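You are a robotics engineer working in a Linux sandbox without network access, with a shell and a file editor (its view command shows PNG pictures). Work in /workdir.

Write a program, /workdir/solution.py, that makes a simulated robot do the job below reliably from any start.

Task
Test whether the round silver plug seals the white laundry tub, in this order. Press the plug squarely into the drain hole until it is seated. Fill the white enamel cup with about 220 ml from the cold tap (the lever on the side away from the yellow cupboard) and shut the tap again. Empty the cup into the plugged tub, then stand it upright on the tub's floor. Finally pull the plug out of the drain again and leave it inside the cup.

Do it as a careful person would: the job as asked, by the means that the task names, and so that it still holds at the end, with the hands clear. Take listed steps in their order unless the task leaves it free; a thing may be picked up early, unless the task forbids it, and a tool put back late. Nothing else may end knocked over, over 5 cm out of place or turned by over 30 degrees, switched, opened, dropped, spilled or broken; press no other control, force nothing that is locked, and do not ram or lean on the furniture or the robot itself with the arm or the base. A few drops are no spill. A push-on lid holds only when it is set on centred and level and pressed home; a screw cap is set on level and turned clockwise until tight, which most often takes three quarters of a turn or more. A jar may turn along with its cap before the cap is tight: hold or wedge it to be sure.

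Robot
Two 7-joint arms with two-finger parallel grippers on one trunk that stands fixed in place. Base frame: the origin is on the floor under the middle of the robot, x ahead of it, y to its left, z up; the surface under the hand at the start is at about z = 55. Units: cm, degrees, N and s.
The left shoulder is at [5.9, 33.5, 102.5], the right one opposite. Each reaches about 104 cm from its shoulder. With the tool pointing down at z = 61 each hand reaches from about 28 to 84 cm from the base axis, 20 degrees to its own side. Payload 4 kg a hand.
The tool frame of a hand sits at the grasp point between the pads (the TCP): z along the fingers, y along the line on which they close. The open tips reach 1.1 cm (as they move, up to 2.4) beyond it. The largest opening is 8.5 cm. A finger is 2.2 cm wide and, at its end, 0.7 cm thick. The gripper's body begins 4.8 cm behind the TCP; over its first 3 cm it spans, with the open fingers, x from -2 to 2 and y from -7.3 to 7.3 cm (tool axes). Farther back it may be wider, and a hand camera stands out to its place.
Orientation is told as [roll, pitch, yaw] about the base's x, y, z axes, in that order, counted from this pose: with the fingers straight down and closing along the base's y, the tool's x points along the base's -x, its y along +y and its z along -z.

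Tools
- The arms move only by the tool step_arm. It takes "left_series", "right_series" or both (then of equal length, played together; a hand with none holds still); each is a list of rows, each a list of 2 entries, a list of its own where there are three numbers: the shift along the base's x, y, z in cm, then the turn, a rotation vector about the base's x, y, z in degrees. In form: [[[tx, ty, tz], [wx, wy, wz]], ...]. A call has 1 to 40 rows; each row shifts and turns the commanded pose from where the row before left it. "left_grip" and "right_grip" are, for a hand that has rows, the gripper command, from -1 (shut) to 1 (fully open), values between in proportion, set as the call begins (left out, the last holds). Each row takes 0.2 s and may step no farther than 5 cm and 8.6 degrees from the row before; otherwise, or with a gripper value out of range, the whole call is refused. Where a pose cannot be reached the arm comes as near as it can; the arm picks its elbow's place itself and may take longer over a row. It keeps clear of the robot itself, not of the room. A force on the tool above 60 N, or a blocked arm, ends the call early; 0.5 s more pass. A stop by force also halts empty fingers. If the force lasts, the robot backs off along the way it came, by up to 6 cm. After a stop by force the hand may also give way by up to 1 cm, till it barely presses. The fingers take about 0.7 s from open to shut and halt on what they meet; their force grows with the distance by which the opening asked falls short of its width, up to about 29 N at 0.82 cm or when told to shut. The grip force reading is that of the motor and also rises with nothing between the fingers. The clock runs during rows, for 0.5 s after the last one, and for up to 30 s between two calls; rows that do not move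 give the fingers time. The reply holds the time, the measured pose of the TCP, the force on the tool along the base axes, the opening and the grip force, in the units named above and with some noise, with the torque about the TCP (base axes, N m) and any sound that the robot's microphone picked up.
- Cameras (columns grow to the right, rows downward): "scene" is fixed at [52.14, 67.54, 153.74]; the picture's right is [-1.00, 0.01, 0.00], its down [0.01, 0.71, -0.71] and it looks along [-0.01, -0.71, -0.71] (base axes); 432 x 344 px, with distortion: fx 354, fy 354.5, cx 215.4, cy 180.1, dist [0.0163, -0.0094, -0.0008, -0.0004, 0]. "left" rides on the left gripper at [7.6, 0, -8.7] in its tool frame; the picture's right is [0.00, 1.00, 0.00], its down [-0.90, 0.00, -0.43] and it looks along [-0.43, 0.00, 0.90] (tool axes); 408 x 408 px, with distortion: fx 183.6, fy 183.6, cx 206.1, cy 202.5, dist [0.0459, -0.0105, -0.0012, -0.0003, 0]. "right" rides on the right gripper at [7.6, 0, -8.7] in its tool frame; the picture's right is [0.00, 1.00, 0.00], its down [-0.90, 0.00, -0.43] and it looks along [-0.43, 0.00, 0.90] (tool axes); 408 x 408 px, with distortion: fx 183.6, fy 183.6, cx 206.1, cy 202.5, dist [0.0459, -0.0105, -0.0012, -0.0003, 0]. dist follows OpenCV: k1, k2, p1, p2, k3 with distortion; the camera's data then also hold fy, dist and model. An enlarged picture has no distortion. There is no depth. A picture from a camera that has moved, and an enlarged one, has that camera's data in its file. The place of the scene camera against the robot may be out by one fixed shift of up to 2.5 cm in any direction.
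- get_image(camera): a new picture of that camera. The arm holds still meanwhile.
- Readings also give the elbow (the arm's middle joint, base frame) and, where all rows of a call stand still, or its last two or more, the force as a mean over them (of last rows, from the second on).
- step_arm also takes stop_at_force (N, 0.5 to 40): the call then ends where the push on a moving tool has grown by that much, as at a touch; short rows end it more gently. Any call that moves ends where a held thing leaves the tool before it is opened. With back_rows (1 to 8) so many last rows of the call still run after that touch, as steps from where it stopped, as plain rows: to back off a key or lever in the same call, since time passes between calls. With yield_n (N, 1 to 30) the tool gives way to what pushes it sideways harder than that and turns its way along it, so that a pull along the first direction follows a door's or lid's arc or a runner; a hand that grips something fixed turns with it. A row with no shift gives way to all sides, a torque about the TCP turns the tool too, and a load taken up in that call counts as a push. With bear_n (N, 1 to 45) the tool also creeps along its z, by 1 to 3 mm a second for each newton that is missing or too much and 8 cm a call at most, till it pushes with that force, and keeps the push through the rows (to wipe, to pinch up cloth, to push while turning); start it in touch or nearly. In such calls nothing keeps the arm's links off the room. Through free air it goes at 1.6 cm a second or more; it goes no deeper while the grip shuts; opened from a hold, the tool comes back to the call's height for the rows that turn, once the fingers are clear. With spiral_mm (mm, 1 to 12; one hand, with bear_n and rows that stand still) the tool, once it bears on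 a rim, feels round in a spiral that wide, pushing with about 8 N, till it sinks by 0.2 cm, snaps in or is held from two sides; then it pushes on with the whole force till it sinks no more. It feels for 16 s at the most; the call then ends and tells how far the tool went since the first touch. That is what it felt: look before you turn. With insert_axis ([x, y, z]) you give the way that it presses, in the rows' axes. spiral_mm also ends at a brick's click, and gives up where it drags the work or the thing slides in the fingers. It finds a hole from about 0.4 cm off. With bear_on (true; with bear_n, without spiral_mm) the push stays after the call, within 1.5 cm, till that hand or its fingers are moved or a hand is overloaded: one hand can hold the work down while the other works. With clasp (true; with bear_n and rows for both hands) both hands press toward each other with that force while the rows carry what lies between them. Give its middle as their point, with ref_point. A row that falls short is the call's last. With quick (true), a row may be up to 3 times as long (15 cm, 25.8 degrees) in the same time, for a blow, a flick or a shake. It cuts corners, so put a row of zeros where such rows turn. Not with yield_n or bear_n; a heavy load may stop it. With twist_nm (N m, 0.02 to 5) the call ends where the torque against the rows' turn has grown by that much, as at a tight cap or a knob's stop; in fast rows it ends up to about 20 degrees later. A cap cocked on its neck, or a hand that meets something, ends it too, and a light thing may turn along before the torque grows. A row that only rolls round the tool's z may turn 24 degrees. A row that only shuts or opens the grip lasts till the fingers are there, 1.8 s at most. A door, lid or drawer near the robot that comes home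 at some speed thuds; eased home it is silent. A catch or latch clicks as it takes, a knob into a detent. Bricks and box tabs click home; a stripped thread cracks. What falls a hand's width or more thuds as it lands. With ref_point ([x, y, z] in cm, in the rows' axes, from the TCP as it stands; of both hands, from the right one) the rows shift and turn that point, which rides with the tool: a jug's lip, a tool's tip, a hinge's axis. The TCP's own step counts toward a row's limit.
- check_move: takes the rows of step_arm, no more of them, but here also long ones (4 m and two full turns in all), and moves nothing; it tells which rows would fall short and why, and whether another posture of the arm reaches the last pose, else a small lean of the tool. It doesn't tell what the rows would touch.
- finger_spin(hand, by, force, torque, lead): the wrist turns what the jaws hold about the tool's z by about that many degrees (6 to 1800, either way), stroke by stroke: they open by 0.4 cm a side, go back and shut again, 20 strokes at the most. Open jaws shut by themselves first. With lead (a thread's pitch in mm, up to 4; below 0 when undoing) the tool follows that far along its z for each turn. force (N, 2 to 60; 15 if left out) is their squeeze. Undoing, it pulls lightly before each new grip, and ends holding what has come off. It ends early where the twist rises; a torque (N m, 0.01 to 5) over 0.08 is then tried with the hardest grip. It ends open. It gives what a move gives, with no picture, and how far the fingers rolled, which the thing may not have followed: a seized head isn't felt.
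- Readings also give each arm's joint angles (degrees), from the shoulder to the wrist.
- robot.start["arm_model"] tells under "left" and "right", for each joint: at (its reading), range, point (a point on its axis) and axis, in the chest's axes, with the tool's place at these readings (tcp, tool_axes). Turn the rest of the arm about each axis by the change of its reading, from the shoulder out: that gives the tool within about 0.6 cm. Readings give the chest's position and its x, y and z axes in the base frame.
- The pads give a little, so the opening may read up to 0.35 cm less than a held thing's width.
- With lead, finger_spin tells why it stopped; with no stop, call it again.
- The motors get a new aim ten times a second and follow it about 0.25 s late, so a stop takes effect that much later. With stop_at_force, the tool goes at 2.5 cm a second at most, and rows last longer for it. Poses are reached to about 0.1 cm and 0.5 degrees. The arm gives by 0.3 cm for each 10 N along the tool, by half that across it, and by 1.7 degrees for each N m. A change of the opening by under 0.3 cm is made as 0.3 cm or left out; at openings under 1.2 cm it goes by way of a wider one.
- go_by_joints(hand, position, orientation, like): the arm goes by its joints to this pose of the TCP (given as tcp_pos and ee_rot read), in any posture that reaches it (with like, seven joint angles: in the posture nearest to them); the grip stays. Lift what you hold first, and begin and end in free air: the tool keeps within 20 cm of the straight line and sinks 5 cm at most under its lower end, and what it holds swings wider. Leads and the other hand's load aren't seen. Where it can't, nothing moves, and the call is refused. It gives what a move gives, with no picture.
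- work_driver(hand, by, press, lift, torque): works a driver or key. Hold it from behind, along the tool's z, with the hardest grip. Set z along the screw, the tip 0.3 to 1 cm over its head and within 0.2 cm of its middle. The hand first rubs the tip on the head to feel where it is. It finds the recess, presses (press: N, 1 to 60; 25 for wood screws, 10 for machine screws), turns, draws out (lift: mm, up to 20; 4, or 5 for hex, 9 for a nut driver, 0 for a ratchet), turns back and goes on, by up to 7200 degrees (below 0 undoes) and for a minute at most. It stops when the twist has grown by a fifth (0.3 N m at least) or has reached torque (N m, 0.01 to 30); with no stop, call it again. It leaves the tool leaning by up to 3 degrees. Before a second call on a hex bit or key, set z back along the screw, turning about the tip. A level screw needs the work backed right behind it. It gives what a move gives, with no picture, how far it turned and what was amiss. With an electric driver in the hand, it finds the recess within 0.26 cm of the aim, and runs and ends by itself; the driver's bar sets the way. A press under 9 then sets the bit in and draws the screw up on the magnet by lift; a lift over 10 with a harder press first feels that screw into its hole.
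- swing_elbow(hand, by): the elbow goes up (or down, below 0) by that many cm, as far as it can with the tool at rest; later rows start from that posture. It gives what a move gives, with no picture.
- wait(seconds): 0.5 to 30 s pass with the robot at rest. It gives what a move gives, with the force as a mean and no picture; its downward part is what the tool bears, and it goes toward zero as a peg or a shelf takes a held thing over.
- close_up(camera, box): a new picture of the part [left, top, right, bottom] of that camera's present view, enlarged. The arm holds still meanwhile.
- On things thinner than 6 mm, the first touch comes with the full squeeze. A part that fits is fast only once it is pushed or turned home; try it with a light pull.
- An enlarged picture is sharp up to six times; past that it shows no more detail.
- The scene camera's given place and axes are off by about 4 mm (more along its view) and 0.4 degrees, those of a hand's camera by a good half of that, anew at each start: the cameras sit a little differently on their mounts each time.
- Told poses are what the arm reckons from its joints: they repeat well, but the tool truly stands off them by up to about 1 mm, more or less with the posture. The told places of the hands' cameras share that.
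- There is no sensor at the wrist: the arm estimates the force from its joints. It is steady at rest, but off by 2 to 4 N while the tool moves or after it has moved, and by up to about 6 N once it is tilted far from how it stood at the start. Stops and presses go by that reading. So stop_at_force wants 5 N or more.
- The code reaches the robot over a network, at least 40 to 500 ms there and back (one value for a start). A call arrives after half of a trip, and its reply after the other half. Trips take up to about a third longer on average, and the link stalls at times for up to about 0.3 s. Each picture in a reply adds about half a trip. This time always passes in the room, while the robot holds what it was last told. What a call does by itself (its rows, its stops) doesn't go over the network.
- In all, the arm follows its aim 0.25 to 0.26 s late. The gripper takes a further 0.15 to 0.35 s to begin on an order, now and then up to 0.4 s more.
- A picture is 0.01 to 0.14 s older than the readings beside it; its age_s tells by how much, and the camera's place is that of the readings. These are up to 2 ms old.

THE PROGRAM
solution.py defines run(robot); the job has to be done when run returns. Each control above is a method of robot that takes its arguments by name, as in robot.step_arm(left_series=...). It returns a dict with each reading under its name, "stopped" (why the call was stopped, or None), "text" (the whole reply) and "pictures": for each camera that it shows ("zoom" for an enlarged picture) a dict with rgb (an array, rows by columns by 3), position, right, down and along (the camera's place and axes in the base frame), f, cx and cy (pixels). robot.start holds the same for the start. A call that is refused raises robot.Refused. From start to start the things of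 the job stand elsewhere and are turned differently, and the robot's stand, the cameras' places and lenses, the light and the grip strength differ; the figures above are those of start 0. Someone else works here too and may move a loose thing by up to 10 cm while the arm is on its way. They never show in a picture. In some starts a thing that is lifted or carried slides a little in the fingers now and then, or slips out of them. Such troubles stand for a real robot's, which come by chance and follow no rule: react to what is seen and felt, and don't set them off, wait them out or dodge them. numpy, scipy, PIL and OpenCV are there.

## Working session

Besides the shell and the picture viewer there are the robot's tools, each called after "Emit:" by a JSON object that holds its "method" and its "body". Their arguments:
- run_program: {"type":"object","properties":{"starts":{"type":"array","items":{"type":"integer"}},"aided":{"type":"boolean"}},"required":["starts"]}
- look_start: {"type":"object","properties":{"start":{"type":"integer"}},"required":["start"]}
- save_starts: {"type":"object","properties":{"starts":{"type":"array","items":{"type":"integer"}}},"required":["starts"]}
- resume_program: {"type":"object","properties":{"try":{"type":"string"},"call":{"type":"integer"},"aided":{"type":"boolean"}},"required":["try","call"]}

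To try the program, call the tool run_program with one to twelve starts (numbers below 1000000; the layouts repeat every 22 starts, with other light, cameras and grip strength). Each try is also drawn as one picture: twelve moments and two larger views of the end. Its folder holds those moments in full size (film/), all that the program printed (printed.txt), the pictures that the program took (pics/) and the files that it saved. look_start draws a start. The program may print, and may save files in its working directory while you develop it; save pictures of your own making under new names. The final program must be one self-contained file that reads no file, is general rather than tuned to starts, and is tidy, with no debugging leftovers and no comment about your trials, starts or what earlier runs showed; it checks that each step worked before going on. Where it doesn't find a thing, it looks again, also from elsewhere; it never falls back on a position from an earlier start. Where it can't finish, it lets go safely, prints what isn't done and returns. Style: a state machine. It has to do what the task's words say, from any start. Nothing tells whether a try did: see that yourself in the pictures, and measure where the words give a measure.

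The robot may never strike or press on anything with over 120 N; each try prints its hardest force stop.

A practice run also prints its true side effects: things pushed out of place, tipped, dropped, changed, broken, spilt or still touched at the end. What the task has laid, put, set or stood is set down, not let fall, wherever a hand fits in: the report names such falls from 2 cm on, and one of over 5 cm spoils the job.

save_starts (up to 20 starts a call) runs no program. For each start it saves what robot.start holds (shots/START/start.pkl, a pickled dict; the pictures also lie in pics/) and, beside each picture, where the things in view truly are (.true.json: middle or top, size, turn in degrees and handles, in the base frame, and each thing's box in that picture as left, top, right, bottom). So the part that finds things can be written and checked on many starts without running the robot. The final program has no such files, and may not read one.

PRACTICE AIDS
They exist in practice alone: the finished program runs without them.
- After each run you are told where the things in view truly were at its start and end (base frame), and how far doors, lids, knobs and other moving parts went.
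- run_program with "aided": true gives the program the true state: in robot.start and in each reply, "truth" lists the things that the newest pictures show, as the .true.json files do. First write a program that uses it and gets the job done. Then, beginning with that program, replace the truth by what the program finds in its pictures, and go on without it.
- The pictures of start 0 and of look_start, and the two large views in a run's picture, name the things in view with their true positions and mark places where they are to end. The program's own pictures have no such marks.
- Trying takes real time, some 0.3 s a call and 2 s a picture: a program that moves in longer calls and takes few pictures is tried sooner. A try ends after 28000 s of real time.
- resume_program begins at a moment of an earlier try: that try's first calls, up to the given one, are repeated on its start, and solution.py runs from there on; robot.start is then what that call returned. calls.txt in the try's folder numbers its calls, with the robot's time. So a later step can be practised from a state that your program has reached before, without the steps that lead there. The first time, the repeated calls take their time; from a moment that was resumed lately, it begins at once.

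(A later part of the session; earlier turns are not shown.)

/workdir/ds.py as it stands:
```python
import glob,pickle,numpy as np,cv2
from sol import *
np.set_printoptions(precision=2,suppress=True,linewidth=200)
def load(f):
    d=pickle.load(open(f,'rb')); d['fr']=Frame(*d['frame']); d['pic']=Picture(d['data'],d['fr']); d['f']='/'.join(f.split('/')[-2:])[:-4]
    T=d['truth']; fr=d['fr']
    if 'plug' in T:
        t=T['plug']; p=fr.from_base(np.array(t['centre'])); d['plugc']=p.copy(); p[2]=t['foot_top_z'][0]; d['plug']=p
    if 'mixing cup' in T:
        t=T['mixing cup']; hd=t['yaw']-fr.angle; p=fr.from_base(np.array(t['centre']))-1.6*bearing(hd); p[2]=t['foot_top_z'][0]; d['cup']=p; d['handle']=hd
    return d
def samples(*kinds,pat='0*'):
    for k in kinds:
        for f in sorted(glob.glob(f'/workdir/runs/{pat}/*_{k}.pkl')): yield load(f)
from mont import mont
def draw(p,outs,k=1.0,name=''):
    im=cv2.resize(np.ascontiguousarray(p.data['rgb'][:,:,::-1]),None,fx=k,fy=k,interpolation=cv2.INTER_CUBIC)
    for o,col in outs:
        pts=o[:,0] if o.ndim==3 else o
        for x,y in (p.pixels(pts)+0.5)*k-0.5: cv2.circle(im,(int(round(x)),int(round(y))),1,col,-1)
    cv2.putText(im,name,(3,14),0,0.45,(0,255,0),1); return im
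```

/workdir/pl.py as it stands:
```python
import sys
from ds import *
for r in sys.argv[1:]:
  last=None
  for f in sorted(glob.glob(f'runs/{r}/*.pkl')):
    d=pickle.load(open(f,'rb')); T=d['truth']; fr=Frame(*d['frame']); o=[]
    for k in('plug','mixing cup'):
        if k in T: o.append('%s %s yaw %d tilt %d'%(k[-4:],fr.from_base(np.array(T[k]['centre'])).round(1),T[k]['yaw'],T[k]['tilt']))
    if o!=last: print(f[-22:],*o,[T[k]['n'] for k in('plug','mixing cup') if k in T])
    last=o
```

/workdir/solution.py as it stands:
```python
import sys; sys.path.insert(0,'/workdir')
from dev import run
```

```bash
cd /workdir && cat runs/020_start5/log.txt | cut -c1-220 | head -230
```

```text
STATE find_tub t0 #0
  tub [51.25 -0.09  0.11] 0.85
  frame err [0.05 0.09] 0.11
STATE survey t0 #0
   #3 t14 r [-18.71 -18.65 118.85] F [-0.8 -0.2 -0.2] w 1.48   
  engage take_view right #4 cpu 0.7 key [ -4.12  -7.24 101.18  75.86   8.48 120.94] q [ 30.  22.   2.  87.  -8.  66. 110.]
  tub [ 0.   -0.06 -0.13] 1.20
  spot drain #7 [-0.06  0.08 55.  ] q 0.82 OK err [-0.1  -0.02  0.  ] tilt 0 
  frame err [0.1  0.02] -0.02
STATE place_plug t17 #7
  engage take_view right #8 cpu 0.3 key [ -4.93  -6.03 104.05  68.31   7.17 109.47] q [ 32.  20.   2.  83.  -5.  71. 110.]
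  SEEK cup #9 [-18.25 -19.39  55.  ] q 0.29 no err [-0.21  0.08  0.  ] tilt 0 
  spot cup #10 [-18.16 -19.43  55.  ] q 0.86 OK err [-0.12  0.04  0.  ] tilt 0 
  handle 80 margin 0.22 err -2
  engage take_view right #12 cpu 0.4 key [  8.2   10.28 110.87   4.03  33.58 116.99] q [49. 35.  0. 55. 25. 67. 13.]
  SEEK plug #13 [29.11 16.45 86.  ] q 0.37 OK err [-0.08  0.12  0.  ] tilt 0 
  spot plug #14 [29.18 16.39 86.  ] q 0.49 OK err [-0.02  0.06  0.  ] tilt 0 
   #19 t44 l [-29.26  37.64 112.45] F [ 1.4  0.2 -0.7] w 3.84   
  engage move_plug left #23 cpu 2.8 key [28.6  16.39 89.69 -0.28 21.1   0.  ] q [  1.  50. -39.  50.  40.  70. 148.]
  spot plug #24 [29.5  16.24 86.  ] q 0.29 OK err [ 0.3  -0.09  0.  ] tilt 0 
   #25 t61 l [28.97 16.25 89.66] F [1.7 0.8 0.5] w 3.84 {'stop_at_force': 10}  
   #26 t63 l [28.96 16.27 89.7 ] F [1.6 1.6 1.2] w 2.0   
   #27 t65 l [28.84 16.23 90.51] F [ 1.   1.2 -0.8] w 2.0   
   #28 t68 l [22.17 16.36 92.63] F [1.2 1.5 0.3] w 2.0   
   #29 t71 l [ 1.37  5.8  92.51] F [ 1.9  0.5 -0.1] w 2.0   
   #30 t74 l [ 0.85  4.56 73.34] F [ 0.2  1.4 -0.2] w 2.0   
   #31 t76 l [-0.62 -0.   63.66] F [-0.9 -0.7 -1.5] w 2.0   
  held plug #32 [-0.11  0.49 59.32] slid [ 0.22  0.04 -0.64] tilt 11 (was 0) q 0.30 err [ 0.38  0.18 -0.68] true tilt 0
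   #33 t78 l [-0.78  0.09 63.68] F [ 1.1 -1.3 -1.8] w 2.0   
   #34 t82 l [-0.75  0.06 58.67] F [0.3 0.4 0.6] w 2.0 {'stop_at_force': 6} stopped in row 18 (left hand): the force on the tool changed by as much as was asked; the  
   #35 t84 l [-0.75  0.06 58.67] F [0.2 0.2 0. ] w 3.88   
   #36 t85 l [-0.77  0.09 59.05] F [ 1.   0.6 -0.8] w 3.88   
   #37 t88 l [-2.73 -3.35 69.34] F [-0.9  0.5 -1. ] w 3.88   
  spot plug #38 [-0.52  0.41 55.  ] q 0.32 OK err [0.07 0.09 0.  ] tilt 0 
STATE place_plug t88 #38
STATE press_plug t88 #38
   #39 t91 l [-2.72 -3.36 69.37] F [-0.7  0.5 -1.1] w 0.0   
  engage press_plug left #40 cpu 0.8 key [ -0.52   0.41  60.09 -79.52   0.   180.  ] q [ 28.  58. -14.  83.  18.  41.  30.]
  spot plug #41 [-0.67  0.58 55.  ] q 0.48 OK err [-0.08  0.26  0.  ] tilt 0 
  spot drain #41 [ 0.3   0.17 55.  ] q 0.56 OK err [0.2  0.16 0.  ] tilt 0 
STATE place_plug t93 #41
   #42 t98 l [-0.54  0.4  70.06] F [-0.1 -0.6  0.1] w 3.8   
  engage move_plug left #44 cpu 3.0 key [ -0.81   0.45  58.79  41.3    6.62 180.  ] q [ 49.  57.  14.  86.  -8.  37. -76.]
  spot plug #45 [-0.97  0.31 55.  ] q 0.38 OK err [-0.37 -0.    0.  ] tilt 0 
   #46 t111 l [-1.07  0.19 58.74] F [0.3 0.2 1.2] w 3.8 {'stop_at_force': 10}  
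   #47 t113 l [-1.09  0.17 58.76] F [ 0.7 -0.3  1.1] w 2.08   
   #48 t114 l [-1.08  0.2  59.44] F [ 1.1  1.4 -2.1] w 2.08   
   #49 t115 l [-1.14  0.26 61.47] F [ 1.5 -0.9  0.1] w 2.08   
   #50 t116 l [-0.79  0.44 61.54] F [ 0.5 -1.5 -2.2] w 2.08   
   #51 t118 l [-0.2  -0.14 63.81] F [ 0.4  0.4 -1.3] w 2.08   
   #52 t119 l [-0.1  -0.18 63.75] F [-0.1  0.5  0.3] w 2.08   
  held plug #53 [ 0.01  0.21 60.64] slid [-0.03  0.24  0.65] tilt 0 (was 0) q 0.54 err [-0.2  -0.01  0.74] true tilt 0
  spot drain #53 [-0.33 -0.33 55.  ] q 0.35 OK err [-0.44 -0.34  0.  ] tilt 0 
   #54 t120 l [-0.48 -0.64 63.7 ] F [0.8 1.6 0.4] w 2.08   
   #55 t125 l [-0.46 -0.61 58.79] F [-0.2  0.1  0.8] w 2.08 {'stop_at_force': 6} stopped in row 19 (left hand): the force on the tool changed by as much as was asked; the  
   #56 t127 l [-0.46 -0.61 58.79] F [ 0.1 -0.2  0.3] w 3.84   
   #57 t128 l [-0.48 -0.62 59.18] F [ 0.7  0.6 -0.1] w 3.84   
   #58 t131 l [-1.5  -1.45 70.09] F [ 0.4 -0.2  0.4] w 3.84   
  spot plug #59 [-0.4  -0.29 55.  ] q 0.41 OK err [-0.3  -0.01  0.  ] tilt 0 
STATE place_plug t131 #59
STATE press_plug t131 #59
   #60 t133 l [-1.49 -1.45 70.05] F [ 0.3 -0.4  0.5] w 0.0   
  engage press_plug left #61 cpu 0.8 key [ -0.4   -0.29  60.09  56.51   0.   180.  ] q [ 44.  58.  13.  82. -16.  42. -81.]
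  spot plug #62 [-0.34 -0.4  55.  ] q 0.36 OK err [-0.24 -0.12  0.  ] tilt 0 
  spot drain #62 [-0.33 -0.32 55.  ] q 0.68 OK err [-0.43 -0.34  0.  ] tilt 0 
   #63 t139 l [-0.38 -0.55 61.21] F [ 0.3 -0.4  0.2] w 0.0 {'stop_at_force': 10}  
   #64 t141 l [-0.42 -0.43 60.1 ] F [0.9 0.3 0.1] w 0.0 {'stop_at_force': 6} stopped in row 7 (left hand): the force on the tool changed by as much as was asked; the c 
   #65 t144 l [-0.44 -0.42 60.09] F [-3.  3. 35.] w 0.0 {'bear_n': 35, 'yield_n': 5}  
   #66 t146 l [-1.01  0.04 61.03] F [ 0.4 -0.2  0. ] w 0.0   
   #67 t148 l [-0.45 -0.27 70.1 ] F [ 0.4  0.2 -0.2] w 0.0   
  spot plug #68 [-0.4  -0.35 55.  ] q 0.37 OK err [-0.31 -0.07  0.  ] tilt 0 
  spot drain #68 [-0.33 -0.32 55.  ] q 0.71 OK err [-0.44 -0.34  0.  ] tilt 0 
STATE place_cup t148 #68
   #73 t161 r [-29.74 -36.92 111.34] F [ 0.2 -0.1 -1.2] w 3.0   
  engage move_cup right #76 cpu 3.6 key [ -14.4   -20.07   67.14 -103.96   16.19    0.  ] q [ 29.  46.  -6. 116.  28.  34.  17.]
  spot cup #77 [-18.22 -19.38  55.  ] q 0.85 OK err [-0.18  0.09  0.  ] tilt 0 
   #78 t176 r [-14.5  -20.09  62.57] F [ 0.5  0.2 -0.1] w 2.96 {'stop_at_force': 10}  
   #79 t178 r [-14.59 -20.12  62.68] F [-0.5 -0.3  3.2] w 0.84   
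  held cup #80 [-18.51 -19.44  55.05] slid [-0.28 -0.06  0.05] tilt 0 (was 0) q 0.53 err [-0.09  0.13  0.05] true tilt 1
   #81 t180 r [-14.33 -20.03  67.12] F [-1.  -0.6 -2.7] w 0.68   
   #82 t184 r [-5.64 -6.98 67.09] F [-1.8 -1.5 -2.4] w 0.68   
   #83 t188 r [ 5.7  -1.32 67.26] F [-0.3  0.2 -3.5] w 0.68   
  held cup #84 [ 9.62  0.75 58.55] slid [ 0.3   0.73 -1.03] tilt 2 (was 1) q 0.42 err [ 0.56  0.82 -0.15] true tilt 6
   #85 t190 r [ 5.17 -2.09 67.26] F [-0.1  0.2 -4.4] w 0.68   
   #86 t194 r [ 5.27 -2.01 63.23] F [ 1.3 -0.4 -3.2] w 0.68 {'stop_at_force': 6} stopped in row 16 (right hand): the force on the tool changed by as much as was asked; the 
   #87 t195 r [ 5.17 -2.04 63.25] F [ 1.1 -0.2 -2.9] w 2.96   
   #88 t196 r [ 5.17 -2.04 63.67] F [-1.   1.1 -1.9] w 2.96   
   #89 t199 r [ 5.46 -3.15 73.5 ] F [ 0.2 -0.6 -2.9] w 2.96   
  spot cup #90 [ 8.36 -0.85 55.  ] q 0.92 OK err [-0.03 -0.08  0.  ] tilt 0 
STATE place_cup t199 #90
  engage move_cup right #91 cpu 2.2 key [ 4.55 -1.01 67.16 87.5  18.17  0.  ] q [ 28.  55.   8.  88. -42.  36. -82.]
  spot cup #92 [ 8.4  -0.87 55.  ] q 0.91 OK err [ 0.02 -0.1   0.  ] tilt 0 
   #93 t208 r [ 4.63 -1.09 62.63] F [ 0.4  0.3 -0.6] w 2.92 {'stop_at_force': 10}  
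   #94 t210 r [ 4.57 -0.99 62.76] F [-0.2 -0.   2.5] w 0.84   
  held cup #95 [ 8.45 -0.94 55.06] slid [ 0.05 -0.07  0.06] tilt 0 (was 0) q 0.44 err [ 0.04 -0.18  0.16] true tilt 1
   #96 t212 r [ 4.57 -1.07 66.39] F [ 0.6 -0.9 -4.4] w 0.8   
   #97 t214 r [ 5.11 -2.53 66.47] F [-0.4 -0.3 -2.7] w 0.76   
   #98 t215 r [ 5.61 -1.35 66.4 ] F [-0.7 -0.9 -4.5] w 0.76   
  held cup #99 [ 9.61  0.72 57.79] slid [ 0.34  0.77 -0.9 ] tilt 2 (was 0) q 0.41 err [ 0.6   0.78 -0.01] true tilt 5
   #100 t217 r [ 5.31 -2.06 66.56] F [-1.4 -1.1 -2.8] w 0.76   
   #101 t220 r [ 5.25 -1.99 63.25] F [ 0.7  0.7 -1.4] w 0.76 {'stop_at_force': 6} stopped in row 13 (right hand): the force on the tool changed by as much as was asked; the 
   #102 t222 r [ 5.25 -2.   63.25] F [ 0.4  0.5 -1.5] w 3.0   
   #103 t223 r [ 5.26 -2.01 63.63] F [-1.1 -1.3 -2.6] w 3.0   
   #104 t226 r [ 5.6  -3.28 73.51] F [-0.1  0.1 -0.4] w 3.0   
  spot cup #105 [ 8.42 -0.82 55.  ] q 0.91 OK err [ 0.05 -0.03  0.  ] tilt 0 
STATE place_cup t226 #105
  engage move_cup right #107 cpu 2.3 key [  8.17   2.98  67.18  -1.73  20.01 180.  ] q [ 50.  57.  15.  85.   3.  25. -47.]
  spot cup #108 [ 8.37 -0.78 55.  ] q 0.81 OK err [0.   0.01 0.  ] tilt 0 
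   #109 t238 r [ 8.1   2.98 62.65] F [ 0.5 -0.8 -1.2] w 3.0 {'stop_at_force': 10}  
   #110 t240 r [ 8.15  2.98 62.71] F [-0.5 -0.6  1.4] w 0.84   
  held cup #111 [ 8.36 -0.74 55.03] slid [-0.01  0.04  0.03] tilt 0 (was 0) q 0.64 err [-0.01  0.05  0.03] true tilt 0
   #112 t242 r [ 8.08  3.01 67.27] F [ 0.4 -0.8 -2.2] w 0.76   
   #113 t244 r [ 6.25  6.89 67.17] F [ 1.2 -2.1 -2.2] w 0.76   
   #114 t246 r [ 8.74  3.85 67.32] F [-1.5 -1.2 -1.7] w 0.76   
  held cup #115 [ 9.06 -0.11 58.76] slid [-0.14 -0.32 -0.86] tilt 0 (was 0) q 0.53 err [-0.08 -0.41  0.26] true tilt 6
   #116 t248 r [ 8.85  3.83 67.27] F [-0.8 -1.4 -1.5] w 0.76   
   #117 t252 r [ 8.87  3.85 63.27] F [ 0.3 -1.3 -0.3] w 0.76 {'stop_at_force': 6} stopped in row 17 (right hand): the force on the tool changed by as much as was asked; the 
   #118 t254 r [ 8.81  3.83 63.26] F [1.2 0.1 0.2] w 3.0   
   #119 t255 r [ 8.82  3.81 63.59] F [-0.8 -1.5  1.2] w 3.0   
   #120 t257 r [ 7.45  3.73 73.35] F [ 0.9 -0.3 -1. ] w 3.0   
  spot cup #121 [ 9.17  0.33 55.  ] q 0.79 OK err [0.04 0.02 0.  ] tilt 0 
STATE place_cup t257 #121
STATE fill_cup t257 #121
   #122 t260 r [ 7.48  3.74 73.33] F [ 0.7 -0.4 -0.9] w 4.0   
  engage fill_cup right #125 cpu 0.8 key [ 26.2   -7.4   97.79  11.2   74.25 180.  ] q [ 42.  37.  20. 117. -15. -45.  -5.]
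   #126 t269 l [-29.28  37.59 112.43] F [ 0.9 -0.9  1.1] w 1.48   
  engage fill_cup left #128 cpu 0.2 key [  0.82  18.4   92.77 -70.17  35.7   53.58] q [ -1.  25.   3. 111. -53.  47. -14.]
  spot cup #129 [ 9.12  0.12 55.  ] q 0.74 OK err [-0.01 -0.19  0.  ] tilt 0 
  water 0 t 273.9 taps [-0.0, 0.0, 0.0]
   #130 t278 r [26.1  -7.53 97.69] F [ 0.9 -2.5  0.9] w 4.0 {'stop_at_force': 10}  
   #131 t280 r [26.14 -7.41 97.75] F [ 1.3 -1.   0.2] w 1.52   
   #132 t281 r [25.43 -7.42 97.57] F [ 6.2 -0.7  1.2] w 1.52   
  spot cup #134 [ 9.07  0.12 55.  ] q 0.74 OK err [-0.06 -0.19  0.  ] tilt 0 
  water 5 t 289.1 taps [6.4, 0.0, 0.0]
   #135 t290 r [25.31 -7.42 97.52] F [ 4.3 -2.8  1.2] w 1.52   
  spot cup #137 [ 9.1   0.11 55.  ] q 0.73 OK err [-0.03 -0.2   0.  ] tilt 0 
  water 36 t 298.9 taps [7.4, 0.0, 0.0]
  spot cup #139 [ 9.11  0.12 55.  ] q 0.74 OK err [-0.03 -0.19  0.  ] tilt 0 
  water 67 t 308.0 taps [7.5, 0.0, 0.0]
  spot cup #141 [ 9.06  0.12 55.  ] q 0.73 OK err [-0.07 -0.19  0.  ] tilt 0 
  water 98 t 316.9 taps [7.6, 0.0, 0.0]
  spot cup #143 [ 9.1   0.11 55.  ] q 0.73 OK err [-0.04 -0.2   0.  ] tilt 0 
  water 129 t 326.0 taps [7.7, 0.0, 0.0]
  spot cup #145 [ 9.12  0.12 55.  ] q 0.72 OK err [-0.01 -0.19  0.  ] tilt 0 
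  water 162 t 335.0 taps [7.7, 0.0, 0.0]
  spot cup #147 [ 9.07  0.11 55.  ] q 0.72 OK err [-0.06 -0.19  0.  ] tilt 0 
  water 194 t 343.8 taps [7.8, 0.0, 0.0]
  spot cup #149 [ 9.07  0.12 55.  ] q 0.72 OK err [-0.06 -0.19  0.  ] tilt 0 
  water 208 t 347.8 taps [7.8, 0.0, 0.0]
  spot cup #151 [ 9.07  0.12 55.  ] q 0.72 OK err [-0.06 -0.19  0.  ] tilt 0 
  water 215 t 349.3 taps [7.9, 0.0, 0.0]
   #152 t351 r [25.93 -7.4  97.74] F [-3.9 -2.7  1.6] w 1.48   
   #153 t354 r [26.21 -7.44 97.75] F [-15.9  -4.8   3.5] w 1.52 {'bear_n': 16}  
  spot cup #154 [ 9.08  0.14 55.  ] q 0.76 OK err [-0.06 -0.17  0.  ] tilt 0 
  water 222 t 354.2 taps [-0.0, 0.0, 0.0]
  spot cup #156 [ 9.08  0.14 55.  ] q 0.76 OK err [-0.06 -0.17  0.  ] tilt 0 
  water 222 t 359.2 taps [-0.0, 0.0, 0.0]
   #157 t362 r [26.21 -7.45 97.73] F [ 0.5 -1.2  0.5] w 4.04   
   #158 t365 r [ 19.44  -8.93 100.05] F [-0.6 -1.4 -1.1] w 4.04   
STATE empty_cup t365 #158
   #161 t376 r [ 19.4   -8.89 100.03] F [ 0.3 -3.5  0.6] w 3.0   
  engage empty_cup right #164 cpu 5.2 key [ 6.1   2.39 67.23 43.21 37.18  0.  ] q [ 53.  59.  34. 113.  47. -39. 129.]
  spot cup #165 [ 9.23  0.24 55.  ] q 0.85 OK err [ 0.09 -0.07  0.  ] tilt 0 
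   #166 t391 r [ 6.2   2.6  62.81] F [-0.3 -0.8  0.1] w 3.0 {'stop_at_force': 10}  
   #167 t393 r [ 6.2   2.6  62.85] F [ 0.2 -0.4  0.8] w 0.96   
  held cup #168 [ 9.3   0.12 55.06] slid [ 0.08 -0.11  0.06] tilt 0 (was 0) q 0.47 err [ 0.15 -0.11  0.06] true tilt 0
   #169 t395 r [ 6.26  2.43 67.17] F [-0.2 -0.1 -4.6] w 0.84   
   #170 t400 r [-10.36  12.7   69.35] F [ 1.2  1.4 -5.4] w 0.84   
   #171 t409 r [-10.37  12.78  69.43] F [-1.4  0.9 -3.1] w 0.84   
   #172 t417 r [-10.38  12.74  69.43] F [-0.   0.8 -3.2] w 0.88   
  held cup #174 [-17.93  18.13  75.12] slid [-0.97  0.33  2.93] tilt 135 (was 115) q 0.31 err [-1.33  3.62  4.32] true tilt 113
   #175 t429 r [-10.4   12.78  69.43] F [-0.7  1.1 -2.2] w 0.84   
   #176 t431 r [-10.35  12.7   69.47] F [-1.7  0.8 -2.7] w 0.84   
   #177 t433 r [-7.06  9.91 67.05] F [-1.6 -0.3 -3.8] w 0.84   
  held cup #178 [-3.64 12.88 57.18] slid [-0.75  0.26 -0.19] tilt 20 (was 20) q 0.31 err [ 1.92 -0.16 -0.72] true tilt 6
   #179 t435 r [-8.88 10.27 67.31] F [-1.2  0.2 -4. ] w 0.84   
   #180 t437 r [-8.86 10.2  65.13] F [-0.   0.4 -2.5] w 0.84 {'stop_at_force': 6}  
   #181 t439 r [-8.86 10.21 65.14] F [ 0.2  1.2 -1.3] w 3.08   
   #182 t440 r [-8.84 10.23 65.59] F [-1.6  0.7 -2.6] w 3.08   
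   #183 t443 r [-6.88  8.8  74.73] F [-1.6  1.3 -1. ] w 3.08   
  spot cup #184 [-8.11 13.85 55.  ] q 0.40 OK err [0.29 0.12 0.  ] tilt 0 
STATE stow_plug t443 #184
   #185 t447 r [-6.89  8.81 74.72] F [-1.5  1.3 -1.1] w 3.8   
  engage stow_plug right #187 cpu 1.8 key [ -0.42  -0.34  59.1  -31.38   0.59 180.  ] q [ 53.  60.  29.  84. 144. -45. 138.]
  spot plug #188 [-0.13 -0.97 55.  ] q 0.33 OK err [ 2.77 -9.28  0.  ] tilt 0 
   #189 t456 r [-0.22 -0.93 58.91] F [-1.6 -0.2 -1.5] w 3.8 {'stop_at_force': 10}  
   #190 t458 r [-0.22 -0.92 58.93] F [-1.6 -0.  -1.6] w 0.0   
   #191 t460 r [-0.22 -0.92 58.93] F [-1.5 -0.  -1.6] w 3.8   
SETBACK stow_plug the fingers missed the plug #191
STATE recover t460 #191
   #192 t465 r [-0.22 -0.92 68.  ] F [ 0.1  0.6 -1.8] w 3.8 {'stop_at_force': 15}  
STATE stow_plug t465 #192
  engage take_view left #199 cpu 0.6 key [ -6.22  10.94  98.25 -77.86  13.95 125.87] q [  6.  18. -20. 100.  -6.  55.   2.]
  SEEK plug #200 [-2.84  8.5  55.  ] q 0.40 OK err [0.06 0.18 0.  ] tilt 0 
  spot plug #201 [-2.95  8.44 55.  ] q 0.51 OK err [-0.05  0.13  0.  ] tilt 0 
   #202 t485 l [-6.22 10.94 98.25] F [1.2 0.2 0.9] w 3.8   
  engage stow_plug left #204 cpu 1.8 key [ -2.95   8.45  59.1  -40.78   0.07 180.  ] q [ 22.  53. -12.  98.  19.  31.  -5.]
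  spot plug #205 [-2.92  8.6  55.  ] q 0.32 OK err [-0.02  0.28  0.  ] tilt 0 
   #206 t494 l [-2.95  8.57 59.08] F [0.1 0.7 0.7] w 3.8 {'stop_at_force': 10}  
   #207 t496 l [-2.93  8.61 59.1 ] F [ 1.3 -0.4  2.1] w 2.04   
   #208 t498 l [-2.97  8.56 68.63] F [1.3 0.8 0.2] w 2.04   
   #209 t501 l [-8.09 13.83 68.57] F [ 0.6 -1.4 -1.2] w 2.04   
  held plug #210 [-7.83 13.92 65.42] slid [0.24 0.11 0.95] tilt 6 (was 0) q 0.37 err [0.07 0.21 0.92] true tilt 0
  spot cup #210 [-8.53 13.94 55.  ] q 0.36 OK err [-0.   0.2  0. ] tilt 0 
   #211 t503 l [-8.82 13.91 68.64] F [ 1.2  0.9 -1.1] w 2.04   
   #212 t509 l [-8.74 13.9  60.9 ] F [-0.7  1.1 -0.7] w 2.04 {'stop_at_force': 6} stopped in row 27 (left hand): the force on the tool changed by as much as was asked; the  
   #213 t510 l [-8.81 13.85 60.99] F [0.9 0.4 1.7] w 2.96   
   #214 t514 l [-8.8  13.89 72.88] F [ 1.4  1.1 -1.7] w 3.04   
  spot cup #215 [-8.52 14.03 55.  ] q 0.57 OK err [0.08 0.4  0.  ] tilt 0 
  spot plug #215 [-8.58 13.94 55.35] q 0.32 OK err [ 0.02  0.23 -0.05] tilt 0 
STATE stow_plug t514 #215
STATE clear_hands t514 #215
```

```bash
cd /workdir && python3 pl.py 020_start5; ls runs/020_start5 | head -20; ls runs/020_start5/pics | wc -l
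```

```text
art5/007_spotdrain.pkl plug [29.2 16.3 87.3] yaw 75 tilt 0  cup [-17.9 -17.8  59. ] yaw 81 tilt 0 [7, 7]
start5/009_seekcup.pkl plug [29.2 16.3 87.3] yaw 75 tilt 0  cup [-17.8 -17.9  59. ] yaw 81 tilt 0 [9, 9]
tart5/032_heldplug.pkl plug [-0.5  0.3 61.3] yaw 135 tilt 0  cup [-17.8 -17.9  59. ] yaw 81 tilt 0 [32, 32]
tart5/038_spotplug.pkl plug [-0.6  0.3 56.3] yaw 136 tilt 0  cup [-17.8 -17.9  59. ] yaw 81 tilt 0 [38, 38]
tart5/053_heldplug.pkl plug [ 0.2  0.2 61.3] yaw 134 tilt 0  cup [-17.8 -17.9  59. ] yaw 81 tilt 0 [53, 53]
tart5/059_spotplug.pkl plug [-0.1 -0.3 56.3] yaw 135 tilt 0  cup [-17.8 -17.9  59. ] yaw 81 tilt 0 [59, 59]
start5/080_heldcup.pkl plug [-0.1 -0.3 56.3] yaw 135 tilt 0  cup [-18.2 -18.   59.1] yaw 82 tilt 1 [80, 80]
start5/084_heldcup.pkl plug [-0.1 -0.3 56.3] yaw 135 tilt 0  cup [ 9.6 -1.6 63.3] yaw -70 tilt 6 [84, 84]
start5/090_spotcup.pkl plug [-0.1 -0.3 56.3] yaw 135 tilt 0  cup [ 8.9 -2.3 59. ] yaw -71 tilt 0 [90, 90]
start5/095_heldcup.pkl plug [-0.1 -0.3 56.3] yaw 135 tilt 0  cup [ 8.9 -2.3 59. ] yaw -72 tilt 1 [95, 95]
start5/099_heldcup.pkl plug [-0.1 -0.3 56.3] yaw 135 tilt 0  cup [ 9.9 -1.4 62.4] yaw -56 tilt 5 [99, 99]
start5/105_spotcup.pkl plug [-3.   8.5 56.3] yaw 133 tilt 0  cup [ 9.3 -2.1 59. ] yaw -54 tilt 0 [105, 105]
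start5/115_heldcup.pkl plug [-3.   8.5 56.3] yaw 133 tilt 0  cup [10.1 -1.  63.2] yaw -53 tilt 6 [115, 115]
start5/121_spotcup.pkl plug [-3.   8.5 56.3] yaw 133 tilt 0  cup [10.2 -0.9 59. ] yaw -48 tilt 0 [121, 121]
start5/168_heldcup.pkl plug [-3.   8.5 56.3] yaw 133 tilt 0  cup [10.2 -1.  59. ] yaw -49 tilt 0 [168, 168]
start5/174_heldcup.pkl plug [-3.   8.5 56.3] yaw 133 tilt 0  cup [-16.6  14.5  70.8] yaw -160 tilt 113 [174, 174]
start5/178_heldcup.pkl plug [-3.   8.5 56.3] yaw 133 tilt 0  cup [-4.6 14.3 62.7] yaw 53 tilt 6 [178, 178]
start5/184_spotcup.pkl plug [-2.9  8.3 56.3] yaw 133 tilt 0  cup [-7.6 15.1 59. ] yaw 60 tilt 0 [184, 184]
tart5/210_heldplug.pkl plug [-7.9 13.7 65.9] yaw 137 tilt 0  cup [-7.7 15.1 59. ] yaw 59 tilt 0 [210, 210]
start5/215_spotcup.pkl plug [-8.6 13.7 56.7] yaw 145 tilt 0  cup [-7.8 15.  59. ] yaw 60 tilt 0 [215, 215]
007_spotdrain.pkl
009_seekcup.pkl
010_handle.pkl
010_spotcup.pkl
013_seekplug.pkl
014_spotplug.pkl
024_spotplug.pkl
032_heldplug.pkl
038_spotplug.pkl
041_spotdrain.pkl
041_spotplug.pkl
045_spotplug.pkl
053_heldplug.pkl
053_spotdrain.pkl
059_spotplug.pkl
062_spotdrain.pkl
062_spotplug.pkl
068_spotdrain.pkl
068_spotplug.pkl
077_spotcup.pkl
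108
```

```bash
cd /workdir && ls runs/020_start0 | grep -v pkl; for s in 0 2 4 7 8 9 10 13 16 21; do echo == $s; grep -A14 "STATE press_plug" runs/020_start$s/log.txt | grep -E "bear_n|spot|sound|click" | cut -c1-200; grep -A8 "STATE stow_plug" runs/020_start$s/log.txt | grep -E "^   #" | head -5| cut -c1-200; done
```

```text
calls.txt
film
film.png
log.txt
pics
printed.txt
solution.py
== 0
  spot plug #36 [-0.28  0.39 55.  ] q 0.65 OK err [-0.06  0.34  0.  ] tilt 0 
  spot drain #36 [-0.35  0.5  55.  ] q 0.65 OK err [-0.12  0.35  0.  ] tilt 0 
   #39 t88 l [-0.21  0.31 60.06] F [-4.5  3.  33.7] w 0.0 {'bear_n': 35, 'yield_n': 5}  
  spot plug #42 [-0.28  0.38 55.  ] q 0.65 OK err [-0.06  0.33  0.  ] tilt 0 
  spot drain #42 [-0.33  0.49 55.  ] q 0.61 OK err [-0.11  0.33  0.  ] tilt 0 
   #146 t390 r [-4.92 -3.86 73.16] F [-0.8 -0.1 -0.1] w 3.76   
   #149 t400 r [-0.51 -0.18 59.08] F [-1.2  0.6  1.2] w 3.76 {'stop_at_force': 10}  
   #150 t402 r [-0.51 -0.17 59.12] F [-1.1  0.7  1.8] w 2.07   
   #151 t404 r [-0.52 -0.22 68.67] F [-1.2  0.4 -0.4] w 0.0  stopped in row 9 (right hand): the held thing left the tool; the commanded pose is now the 
   #154 t413 r [-0.53 -0.21 77.65] F [-0.9 -0.5 -0.4] w 1.48   
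== 2
  spot plug #65 [ 0.11 -0.19 55.  ] q 0.51 OK err [ 0.03 -0.22  0.  ] tilt 0 
  spot drain #65 [-0.09 -0.13 55.  ] q 0.63 OK err [ 0.04 -0.23  0.  ] tilt 0 
   #68 t135 l [ 0.08 -0.23 60.07] F [-0.3  4.1 33.8] w 0.0 {'bear_n': 35, 'yield_n': 5}  
  spot plug #71 [ 0.12 -0.19 55.  ] q 0.51 OK err [ 0.04 -0.22  0.  ] tilt 0 
  spot drain #71 [-0.04 -0.08 55.  ] q 0.67 OK err [ 0.1  -0.18  0.  ] tilt 0 
  spot cup #81 [-12.41   5.29  55.  ] q 0.47 OK err [ 0.15 -0.35  0.  ] tilt 0 
   #159 t376 l [ 2.    7.77 72.86] F [1.1 0.2 0.6] w 3.84   
   #163 t386 l [-0.21  0.04 59.12] F [-0.6 -0.4 -0.2] w 3.84 {'stop_at_force': 10}  
   #164 t388 l [-0.23 -0.06 59.2 ] F [-0.4 -0.6  0.1] w 2.0   
   #165 t390 l [-0.2   0.01 68.64] F [-1.1 -0.4 -0.1] w 2.0   
   #166 t393 l [ 6.13 10.06 68.54] F [-0.5 -1.2  0.4] w 2.0   
== 4
  spot plug #45 [-0.18 -0.07 55.  ] q 0.61 OK err [-0.15  0.19  0.  ] tilt 0 
  spot drain #45 [-0.36 -0.23 55.  ] q 0.57 OK err [-0.33  0.17  0.  ] tilt 0 
   #48 t110 r [-0.31 -0.08 60.06] F [-2.1  2.4 32.1] w 0.0 {'bear_n': 35, 'yield_n': 5}  
  spot plug #51 [-0.19 -0.06 55.  ] q 0.64 OK err [-0.16  0.19  0.  ] tilt 0 
  spot drain #51 [-0.36 -0.21 55.  ] q 0.60 OK err [-0.32  0.18  0.  ] tilt 0 
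   #128 t324 r [-2.58  8.75 72.73] F [ 0.6 -0.9 -0.7] w 3.76   
   #132 t338 r [-0.07  0.08 59.01] F [ 1.6 -1.6  0.8] w 3.76 {'stop_at_force': 10}  
   #133 t339 r [-0.07  0.06 59.06] F [ 1.8 -2.   0.9] w 2.07   
   #134 t342 r [ 0.03  0.02 68.63] F [ 0.9 -2.5 -0.9] w 2.07   
   #135 t345 r [ 1.36 11.6  68.55] F [ 0.8 -2.1 -1. ] w 2.07   
== 7
  spot plug #54 [-0.29  0.06 55.  ] q 0.63 OK err [-0.21 -0.1   0.  ] tilt 0 
  spot drain #54 [-0.13 -0.35 55.  ] q 0.74 OK err [-0.19 -0.08  0.  ] tilt 0 
   #57 t116 r [-0.13 -0.04 60.03] F [-4.7  2.8 35.7] w 0.0 {'bear_n': 35, 'yield_n': 5}  
  spot plug #60 [-0.31  0.05 55.  ] q 0.64 OK err [-0.23 -0.11  0.  ] tilt 0 
  spot drain #60 [-0.1  -0.36 55.  ] q 0.75 OK err [-0.16 -0.09  0.  ] tilt 0 
   #152 t372 r [-0.25  0.27 59.12] F [1.1 0.8 0.1] w 4.04 {'stop_at_force': 10}  
   #153 t374 r [-0.25  0.27 59.14] F [1.3 0.6 0.6] w 2.08   
   #154 t377 r [-0.35  0.45 68.5 ] F [ 0.3  1.3 -0.3] w 2.08   
   #155 t380 r [-9.24 -7.64 68.68] F [ 1.7  0.3 -0.6] w 2.08   
   #163 t404 r [-0.25  0.35 68.12] F [1.  1.  1.2] w 1.44   
== 8
  spot plug #67 [-0.26  0.17 55.  ] q 0.72 OK err [-0.15 -0.09  0.  ] tilt 0 
  spot drain #67 [-0.3   0.24 55.  ] q 0.69 OK err [-0.11  0.04  0.  ] tilt 0 
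  spot plug #75 [-9.82  2.17 55.  ] q 0.68 OK err [-0.36 -0.04  0.  ] tilt 0 
  spot plug #95 [-0.37  0.66 55.  ] q 0.68 OK err [-0.11 -0.03  0.  ] tilt 0 
  spot drain #95 [-0.27  0.22 55.  ] q 0.67 OK err [-0.08  0.03  0.  ] tilt 0 
   #98 t197 r [-0.24  0.58 60.07] F [-4.3  2.  34.5] w 0.0 {'bear_n': 35, 'yield_n': 5}  
  spot plug #101 [-0.41  0.65 55.  ] q 0.70 OK err [-0.14 -0.04  0.  ] tilt 0 
  spot drain #101 [-0.3  0.2 55. ] q 0.64 OK err [-0.11  0.01  0.  ] tilt 0 
   #181 t420 r [-1.66  5.15 73.19] F [ 0.6 -0.6 -1.8] w 3.8   
   #184 t428 r [-0.19  0.89 59.08] F [-0.8 -1.4  0.2] w 3.8 {'stop_at_force': 10}  
   #185 t430 r [-0.18  0.87 59.13] F [-0.8 -1.6  1.2] w 2.08   
   #186 t433 r [-0.25  0.93 68.6 ] F [-0.3 -1.3 -0.8] w 2.08   
   #187 t435 r [-3.44 10.44 68.62] F [ 0.7 -0.6 -0.2] w 2.08   
== 9
  spot plug #74 [-0.48  0.04 55.  ] q 0.65 OK err [-0.07  0.01  0.  ] tilt 0 
  spot drain #74 [-0.01 -0.07 55.  ] q 0.66 OK err [-0.02  0.04  0.  ] tilt 0 
   #77 t134 r [-0.45 -0.08 60.08] F [-6.1  2.3 34.4] w 0.0 {'bear_n': 35, 'yield_n': 5}  
  spot plug #80 [-0.48  0.05 55.  ] q 0.64 OK err [-0.06  0.03  0.  ] tilt 0 
  spot drain #80 [-0.01 -0.07 55.  ] q 0.67 OK err [-0.02  0.05  0.  ] tilt 0 
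   #162 t357 r [-7.81 -0.89 72.88] F [-1.   0.1 -0.7] w 3.81   
   #165 t365 r [-0.54  0.1  59.16] F [-1.9  1.1  1.4] w 3.81 {'stop_at_force': 10}  
   #166 t366 r [-0.53  0.09 59.17] F [-1.7  0.5  1.7] w 2.05   
   #167 t369 r [-0.48  0.04 68.64] F [-0.2  1.8 -0.4] w 2.0   
   #168 t372 r [-12.62  -2.32  68.66] F [ 0.  -0.8  1.9] w 2.0   
== 10
  spot plug #55 [-0.14 -0.09 55.  ] q 0.76 OK err [-0.19 -0.12  0.  ] tilt 0 
  spot drain #55 [-0.18  0.06 55.  ] q 0.86 OK err [-0.22 -0.12  0.  ] tilt 0 
   #58 t132 r [-0.07 -0.14 60.05] F [-4.2  0.9 33.3] w 0.0 {'bear_n': 35, 'yield_n': 5}  
  spot plug #61 [-0.13 -0.06 55.  ] q 0.77 OK err [-0.25 -0.03  0.  ] tilt 0 
  spot drain #61 [-0.15  0.08 55.  ] q 0.85 OK err [-0.2 -0.1  0. ] tilt 0 
   #146 t379 r [-4.69  7.52 73.14] F [-1.4 -1.1 -0.5] w 3.75   
   #150 t390 r [-0.16 -0.17 59.04] F [-2.6  2.   2.1] w 3.75 {'stop_at_force': 10}  
   #151 t392 r [-0.19 -0.19 59.06] F [-1.8  0.3  1.9] w 2.07   
   #152 t395 r [-0.13 -0.23 68.68] F [-1.1  0.4 -2.2] w 2.07   
   #153 t398 r [-7.47 11.3  68.59] F [-0.9 -1.2 -0.5] w 2.07   
== 13
  spot plug #65 [ 0.44 -0.05 55.  ] q 0.37 OK err [0.15 0.12 0.  ] tilt 0 
  spot drain #65 [ 0.31 -0.14 55.  ] q 0.58 OK err [ 0.02 -0.08  0.  ] tilt 0 
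   #68 t136 l [ 0.5  -0.   60.09] F [-2.1  2.1 33.6] w 0.0 {'bear_n': 35, 'yield_n': 5}  
  spot plug #71 [ 0.52 -0.1  55.  ] q 0.37 OK err [0.24 0.06 0.  ] tilt 0 
  spot drain #71 [ 0.35 -0.18 55.  ] q 0.59 OK err [ 0.07 -0.11  0.  ] tilt 0 
   #156 t362 r [-4.21  8.44 73.34] F [-2.4  2.  -1.8] w 3.76   
   #160 t373 r [-0.24 -0.46 59.04] F [ 0.2  0.6 -0.9] w 3.76 {'stop_at_force': 10}  
   #161 t375 r [-0.23 -0.45 59.08] F [ 0.3  0.5 -1.1] w 2.0   
   #162 t377 r [-0.17 -0.31 68.62] F [-1.2  1.3 -1.4] w 2.0   
   #163 t380 r [ 0.09 11.07 68.6 ] F [ 0.3  2.1 -1.4] w 2.0   
== 16
  spot plug #47 [-0.74  0.3  55.  ] q 0.75 OK err [-0.14  0.09  0.  ] tilt 0 
  spot drain #47 [ 0.08  0.12 55.  ] q 0.81 OK err [-0.09  0.27  0.  ] tilt 0 
  spot plug #50 [-0.68  0.34 55.  ] q 0.74 OK err [-0.08  0.14  0.  ] tilt 0 
  spot plug #67 [ 0.04 -0.08 55.  ] q 0.62 OK err [-0.13  0.07  0.  ] tilt 0 
  spot drain #67 [ 0.11  0.11 55.  ] q 0.84 OK err [-0.06  0.27  0.  ] tilt 0 
   #70 t127 r [ 0.05 -0.03 60.07] F [-2.3  1.6 34. ] w 0.0 {'bear_n': 35, 'yield_n': 5}  
  spot plug #73 [ 0.05 -0.08 55.  ] q 0.65 OK err [-0.13  0.08  0.  ] tilt 0 
  spot drain #73 [ 0.1  -0.02 55.  ] q 0.82 OK err [-0.07  0.14  0.  ] tilt 0 
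   #154 t350 r [-10.02   7.37  72.71] F [ 0.4  1.1 -1.7] w 3.8   
   #158 t363 r [ 0.24 -0.15 59.1 ] F [ 0.4 -0.4 -1.5] w 3.8 {'stop_at_force': 10}  
   #159 t364 r [ 0.27 -0.15 59.17] F [-0.3 -0.8 -1.2] w 2.07   
   #160 t367 r [ 0.2  -0.13 68.58] F [ 2.5 -2.3 -1.5] w 2.07   
   #161 t370 r [-6.7  10.81 68.61] F [ 1.6  0.1 -1.7] w 2.07   
== 21
  spot plug #58 [ 0.04 -0.11 55.  ] q 0.72 OK err [-0.04  0.04  0.  ] tilt 0 
  spot drain #58 [ 0.14 -0.03 55.  ] q 0.82 OK err [-0.14  0.03  0.  ] tilt 0 
   #61 t119 l [-0.04 -0.   60.01] F [-0.5  4.5 34.9] w 0.0 {'bear_n': 35, 'yield_n': 5}  
  spot plug #64 [ 0.02 -0.1  55.  ] q 0.71 OK err [-0.07  0.06  0.  ] tilt 0 
  spot drain #64 [ 0.12 -0.03 55.  ] q 0.78 OK err [-0.17  0.02  0.  ] tilt 0 
   #150 t357 l [ 0.46 -5.1  73.24] F [-1.   1.8  2.8] w 3.84   
   #154 t370 l [ 0.21  0.01 59.07] F [-0.2  1.1  3.4] w 3.84 {'stop_at_force': 10}  
   #155 t372 l [ 0.18 -0.05 59.13] F [-0.2  1.3  2.1] w 2.04   
   #156 t375 l [ 0.09 -0.01 68.67] F [0.  2.2 0.5] w 2.04   
   #157 t377 l [  2.7  -10.16  68.52] F [-0.9  1.7  1.9] w 2.04   
```

```bash
cd /workdir && cat shots/0/pics/000_scene.true.json | head -150; ls shots/0 shots/0/pics
```

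```text
{"time_s": 0.0, "things": [{"name": "plug", "centre": [77.6, 10.1, 87.3], "size": [6.8, 6.8, 2.7], "yaw": -138.0, "tilt": 0, "foot_top_z": [86.0, 88.7], "handles": [[77.6, 10.1, 88.2]], "box": [90, 194, 119, 216]}, {"name": "laundry tub plug hole", "top": [51.3, 0.0, 55.0], "size": [2.4, 2.4], "yaw": -90.0}, {"name": "mixing cup", "centre": [58.4, -11.0, 59.0], "size": [11.8, 8.6, 8.0], "yaw": -158.0, "tilt": 0, "foot_top_z": [55.0, 63.0], "handles": [[53.1, -13.1, 60.1]], "box": [173, 194, 208, 228]}, {"name": "laundry tub", "centre": [54.4, 0.0, 43.0], "size": [56.0, 61.3, 86.0], "yaw": -90.0, "tilt": 0, "foot_top_z": [0.0, 86.0], "box": [59, 115, 338, 360]}, {"name": "laundry tub inside", "top": [48.3, 0.0, 55.0], "size": [50.4, 43.4], "yaw": -90.0}, {"name": "tap spout", "centre": [70.7, 0.0, 113.0], "handles": [[59.5, 0.0, 109.3]], "moves": "turns", "axis": [0.0, 0.0, 1.0], "pivot": [78.5, 0.0, 95.0], "now": 0.0, "shut_open": [0.0, 60.0], "box": [77, 43, 181, 156]}, {"name": "hot tap", "centre": [78.5, 6.4, 93.1], "handles": [[78.5, 7.2, 97.5]], "moves": "turns", "axis": [0.0, -1.0, 0.0], "pivot": [78.5, 4.1, 91.0], "now": 0.0, "shut_open": [0.0, 85.0], "box": [87, 155, 107, 186]}, {"name": "cold tap", "centre": [78.5, -6.4, 93.1], "handles": [[78.5, -7.2, 97.5]], "moves": "turns", "axis": [0.0, -1.0, 0.0], "pivot": [78.5, -4.1, 91.0], "now": -0.0, "shut_open": [0.0, 85.0], "box": [102, 117, 116, 152]}]}shots/0:
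pics
start.pkl

shots/0/pics:
000_left.json
000_left.png
000_left.true.json
000_right.json
000_right.png
000_right.true.json
000_scene.json
000_scene.png
000_scene.true.json
```

```bash
cd /workdir && for r in runs/00* runs/01[0-8]*; do echo "== $r: $(wc -l < $r/calls.txt) calls; $(wc -l < $r/printed.txt) printed; $(wc -l < $r/solution.py) sol"; done; grep -il "click\|seat" runs/*/printed.txt runs/*/calls.txt runs/*/log.txt
```

```text
== runs/003_start0: 18 calls; 29 printed; 27 sol
== runs/004_start3: 45 calls; 107 printed; 30 sol
== runs/005_start3: 61 calls; 45 printed; 22 sol
== runs/006_start3: 45 calls; 43 printed; 30 sol
== runs/007_start3: 108 calls; 93 printed; 25 sol
== runs/008_start3: 72 calls; 58 printed; 49 sol
== runs/009_start3: 85 calls; 16 printed; 24 sol
== runs/010_start3: 100 calls; 22 printed; 24 sol
== runs/011_start3: 85 calls; 77 printed; 18 sol
== runs/012_start13: 22 calls; 29 printed; 25 sol
== runs/013_start3: 121 calls; 29 printed; 25 sol
== runs/014_start3: 105 calls; 14 printed; 16 sol
== runs/015_start3: 87 calls; 8 printed; 14 sol
== runs/016_start18: 94 calls; 76 printed; 35 sol
== runs/017_start1: 148 calls; 122 printed; 28 sol
== runs/018_start3: 66 calls; 59 printed; 23 sol
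```

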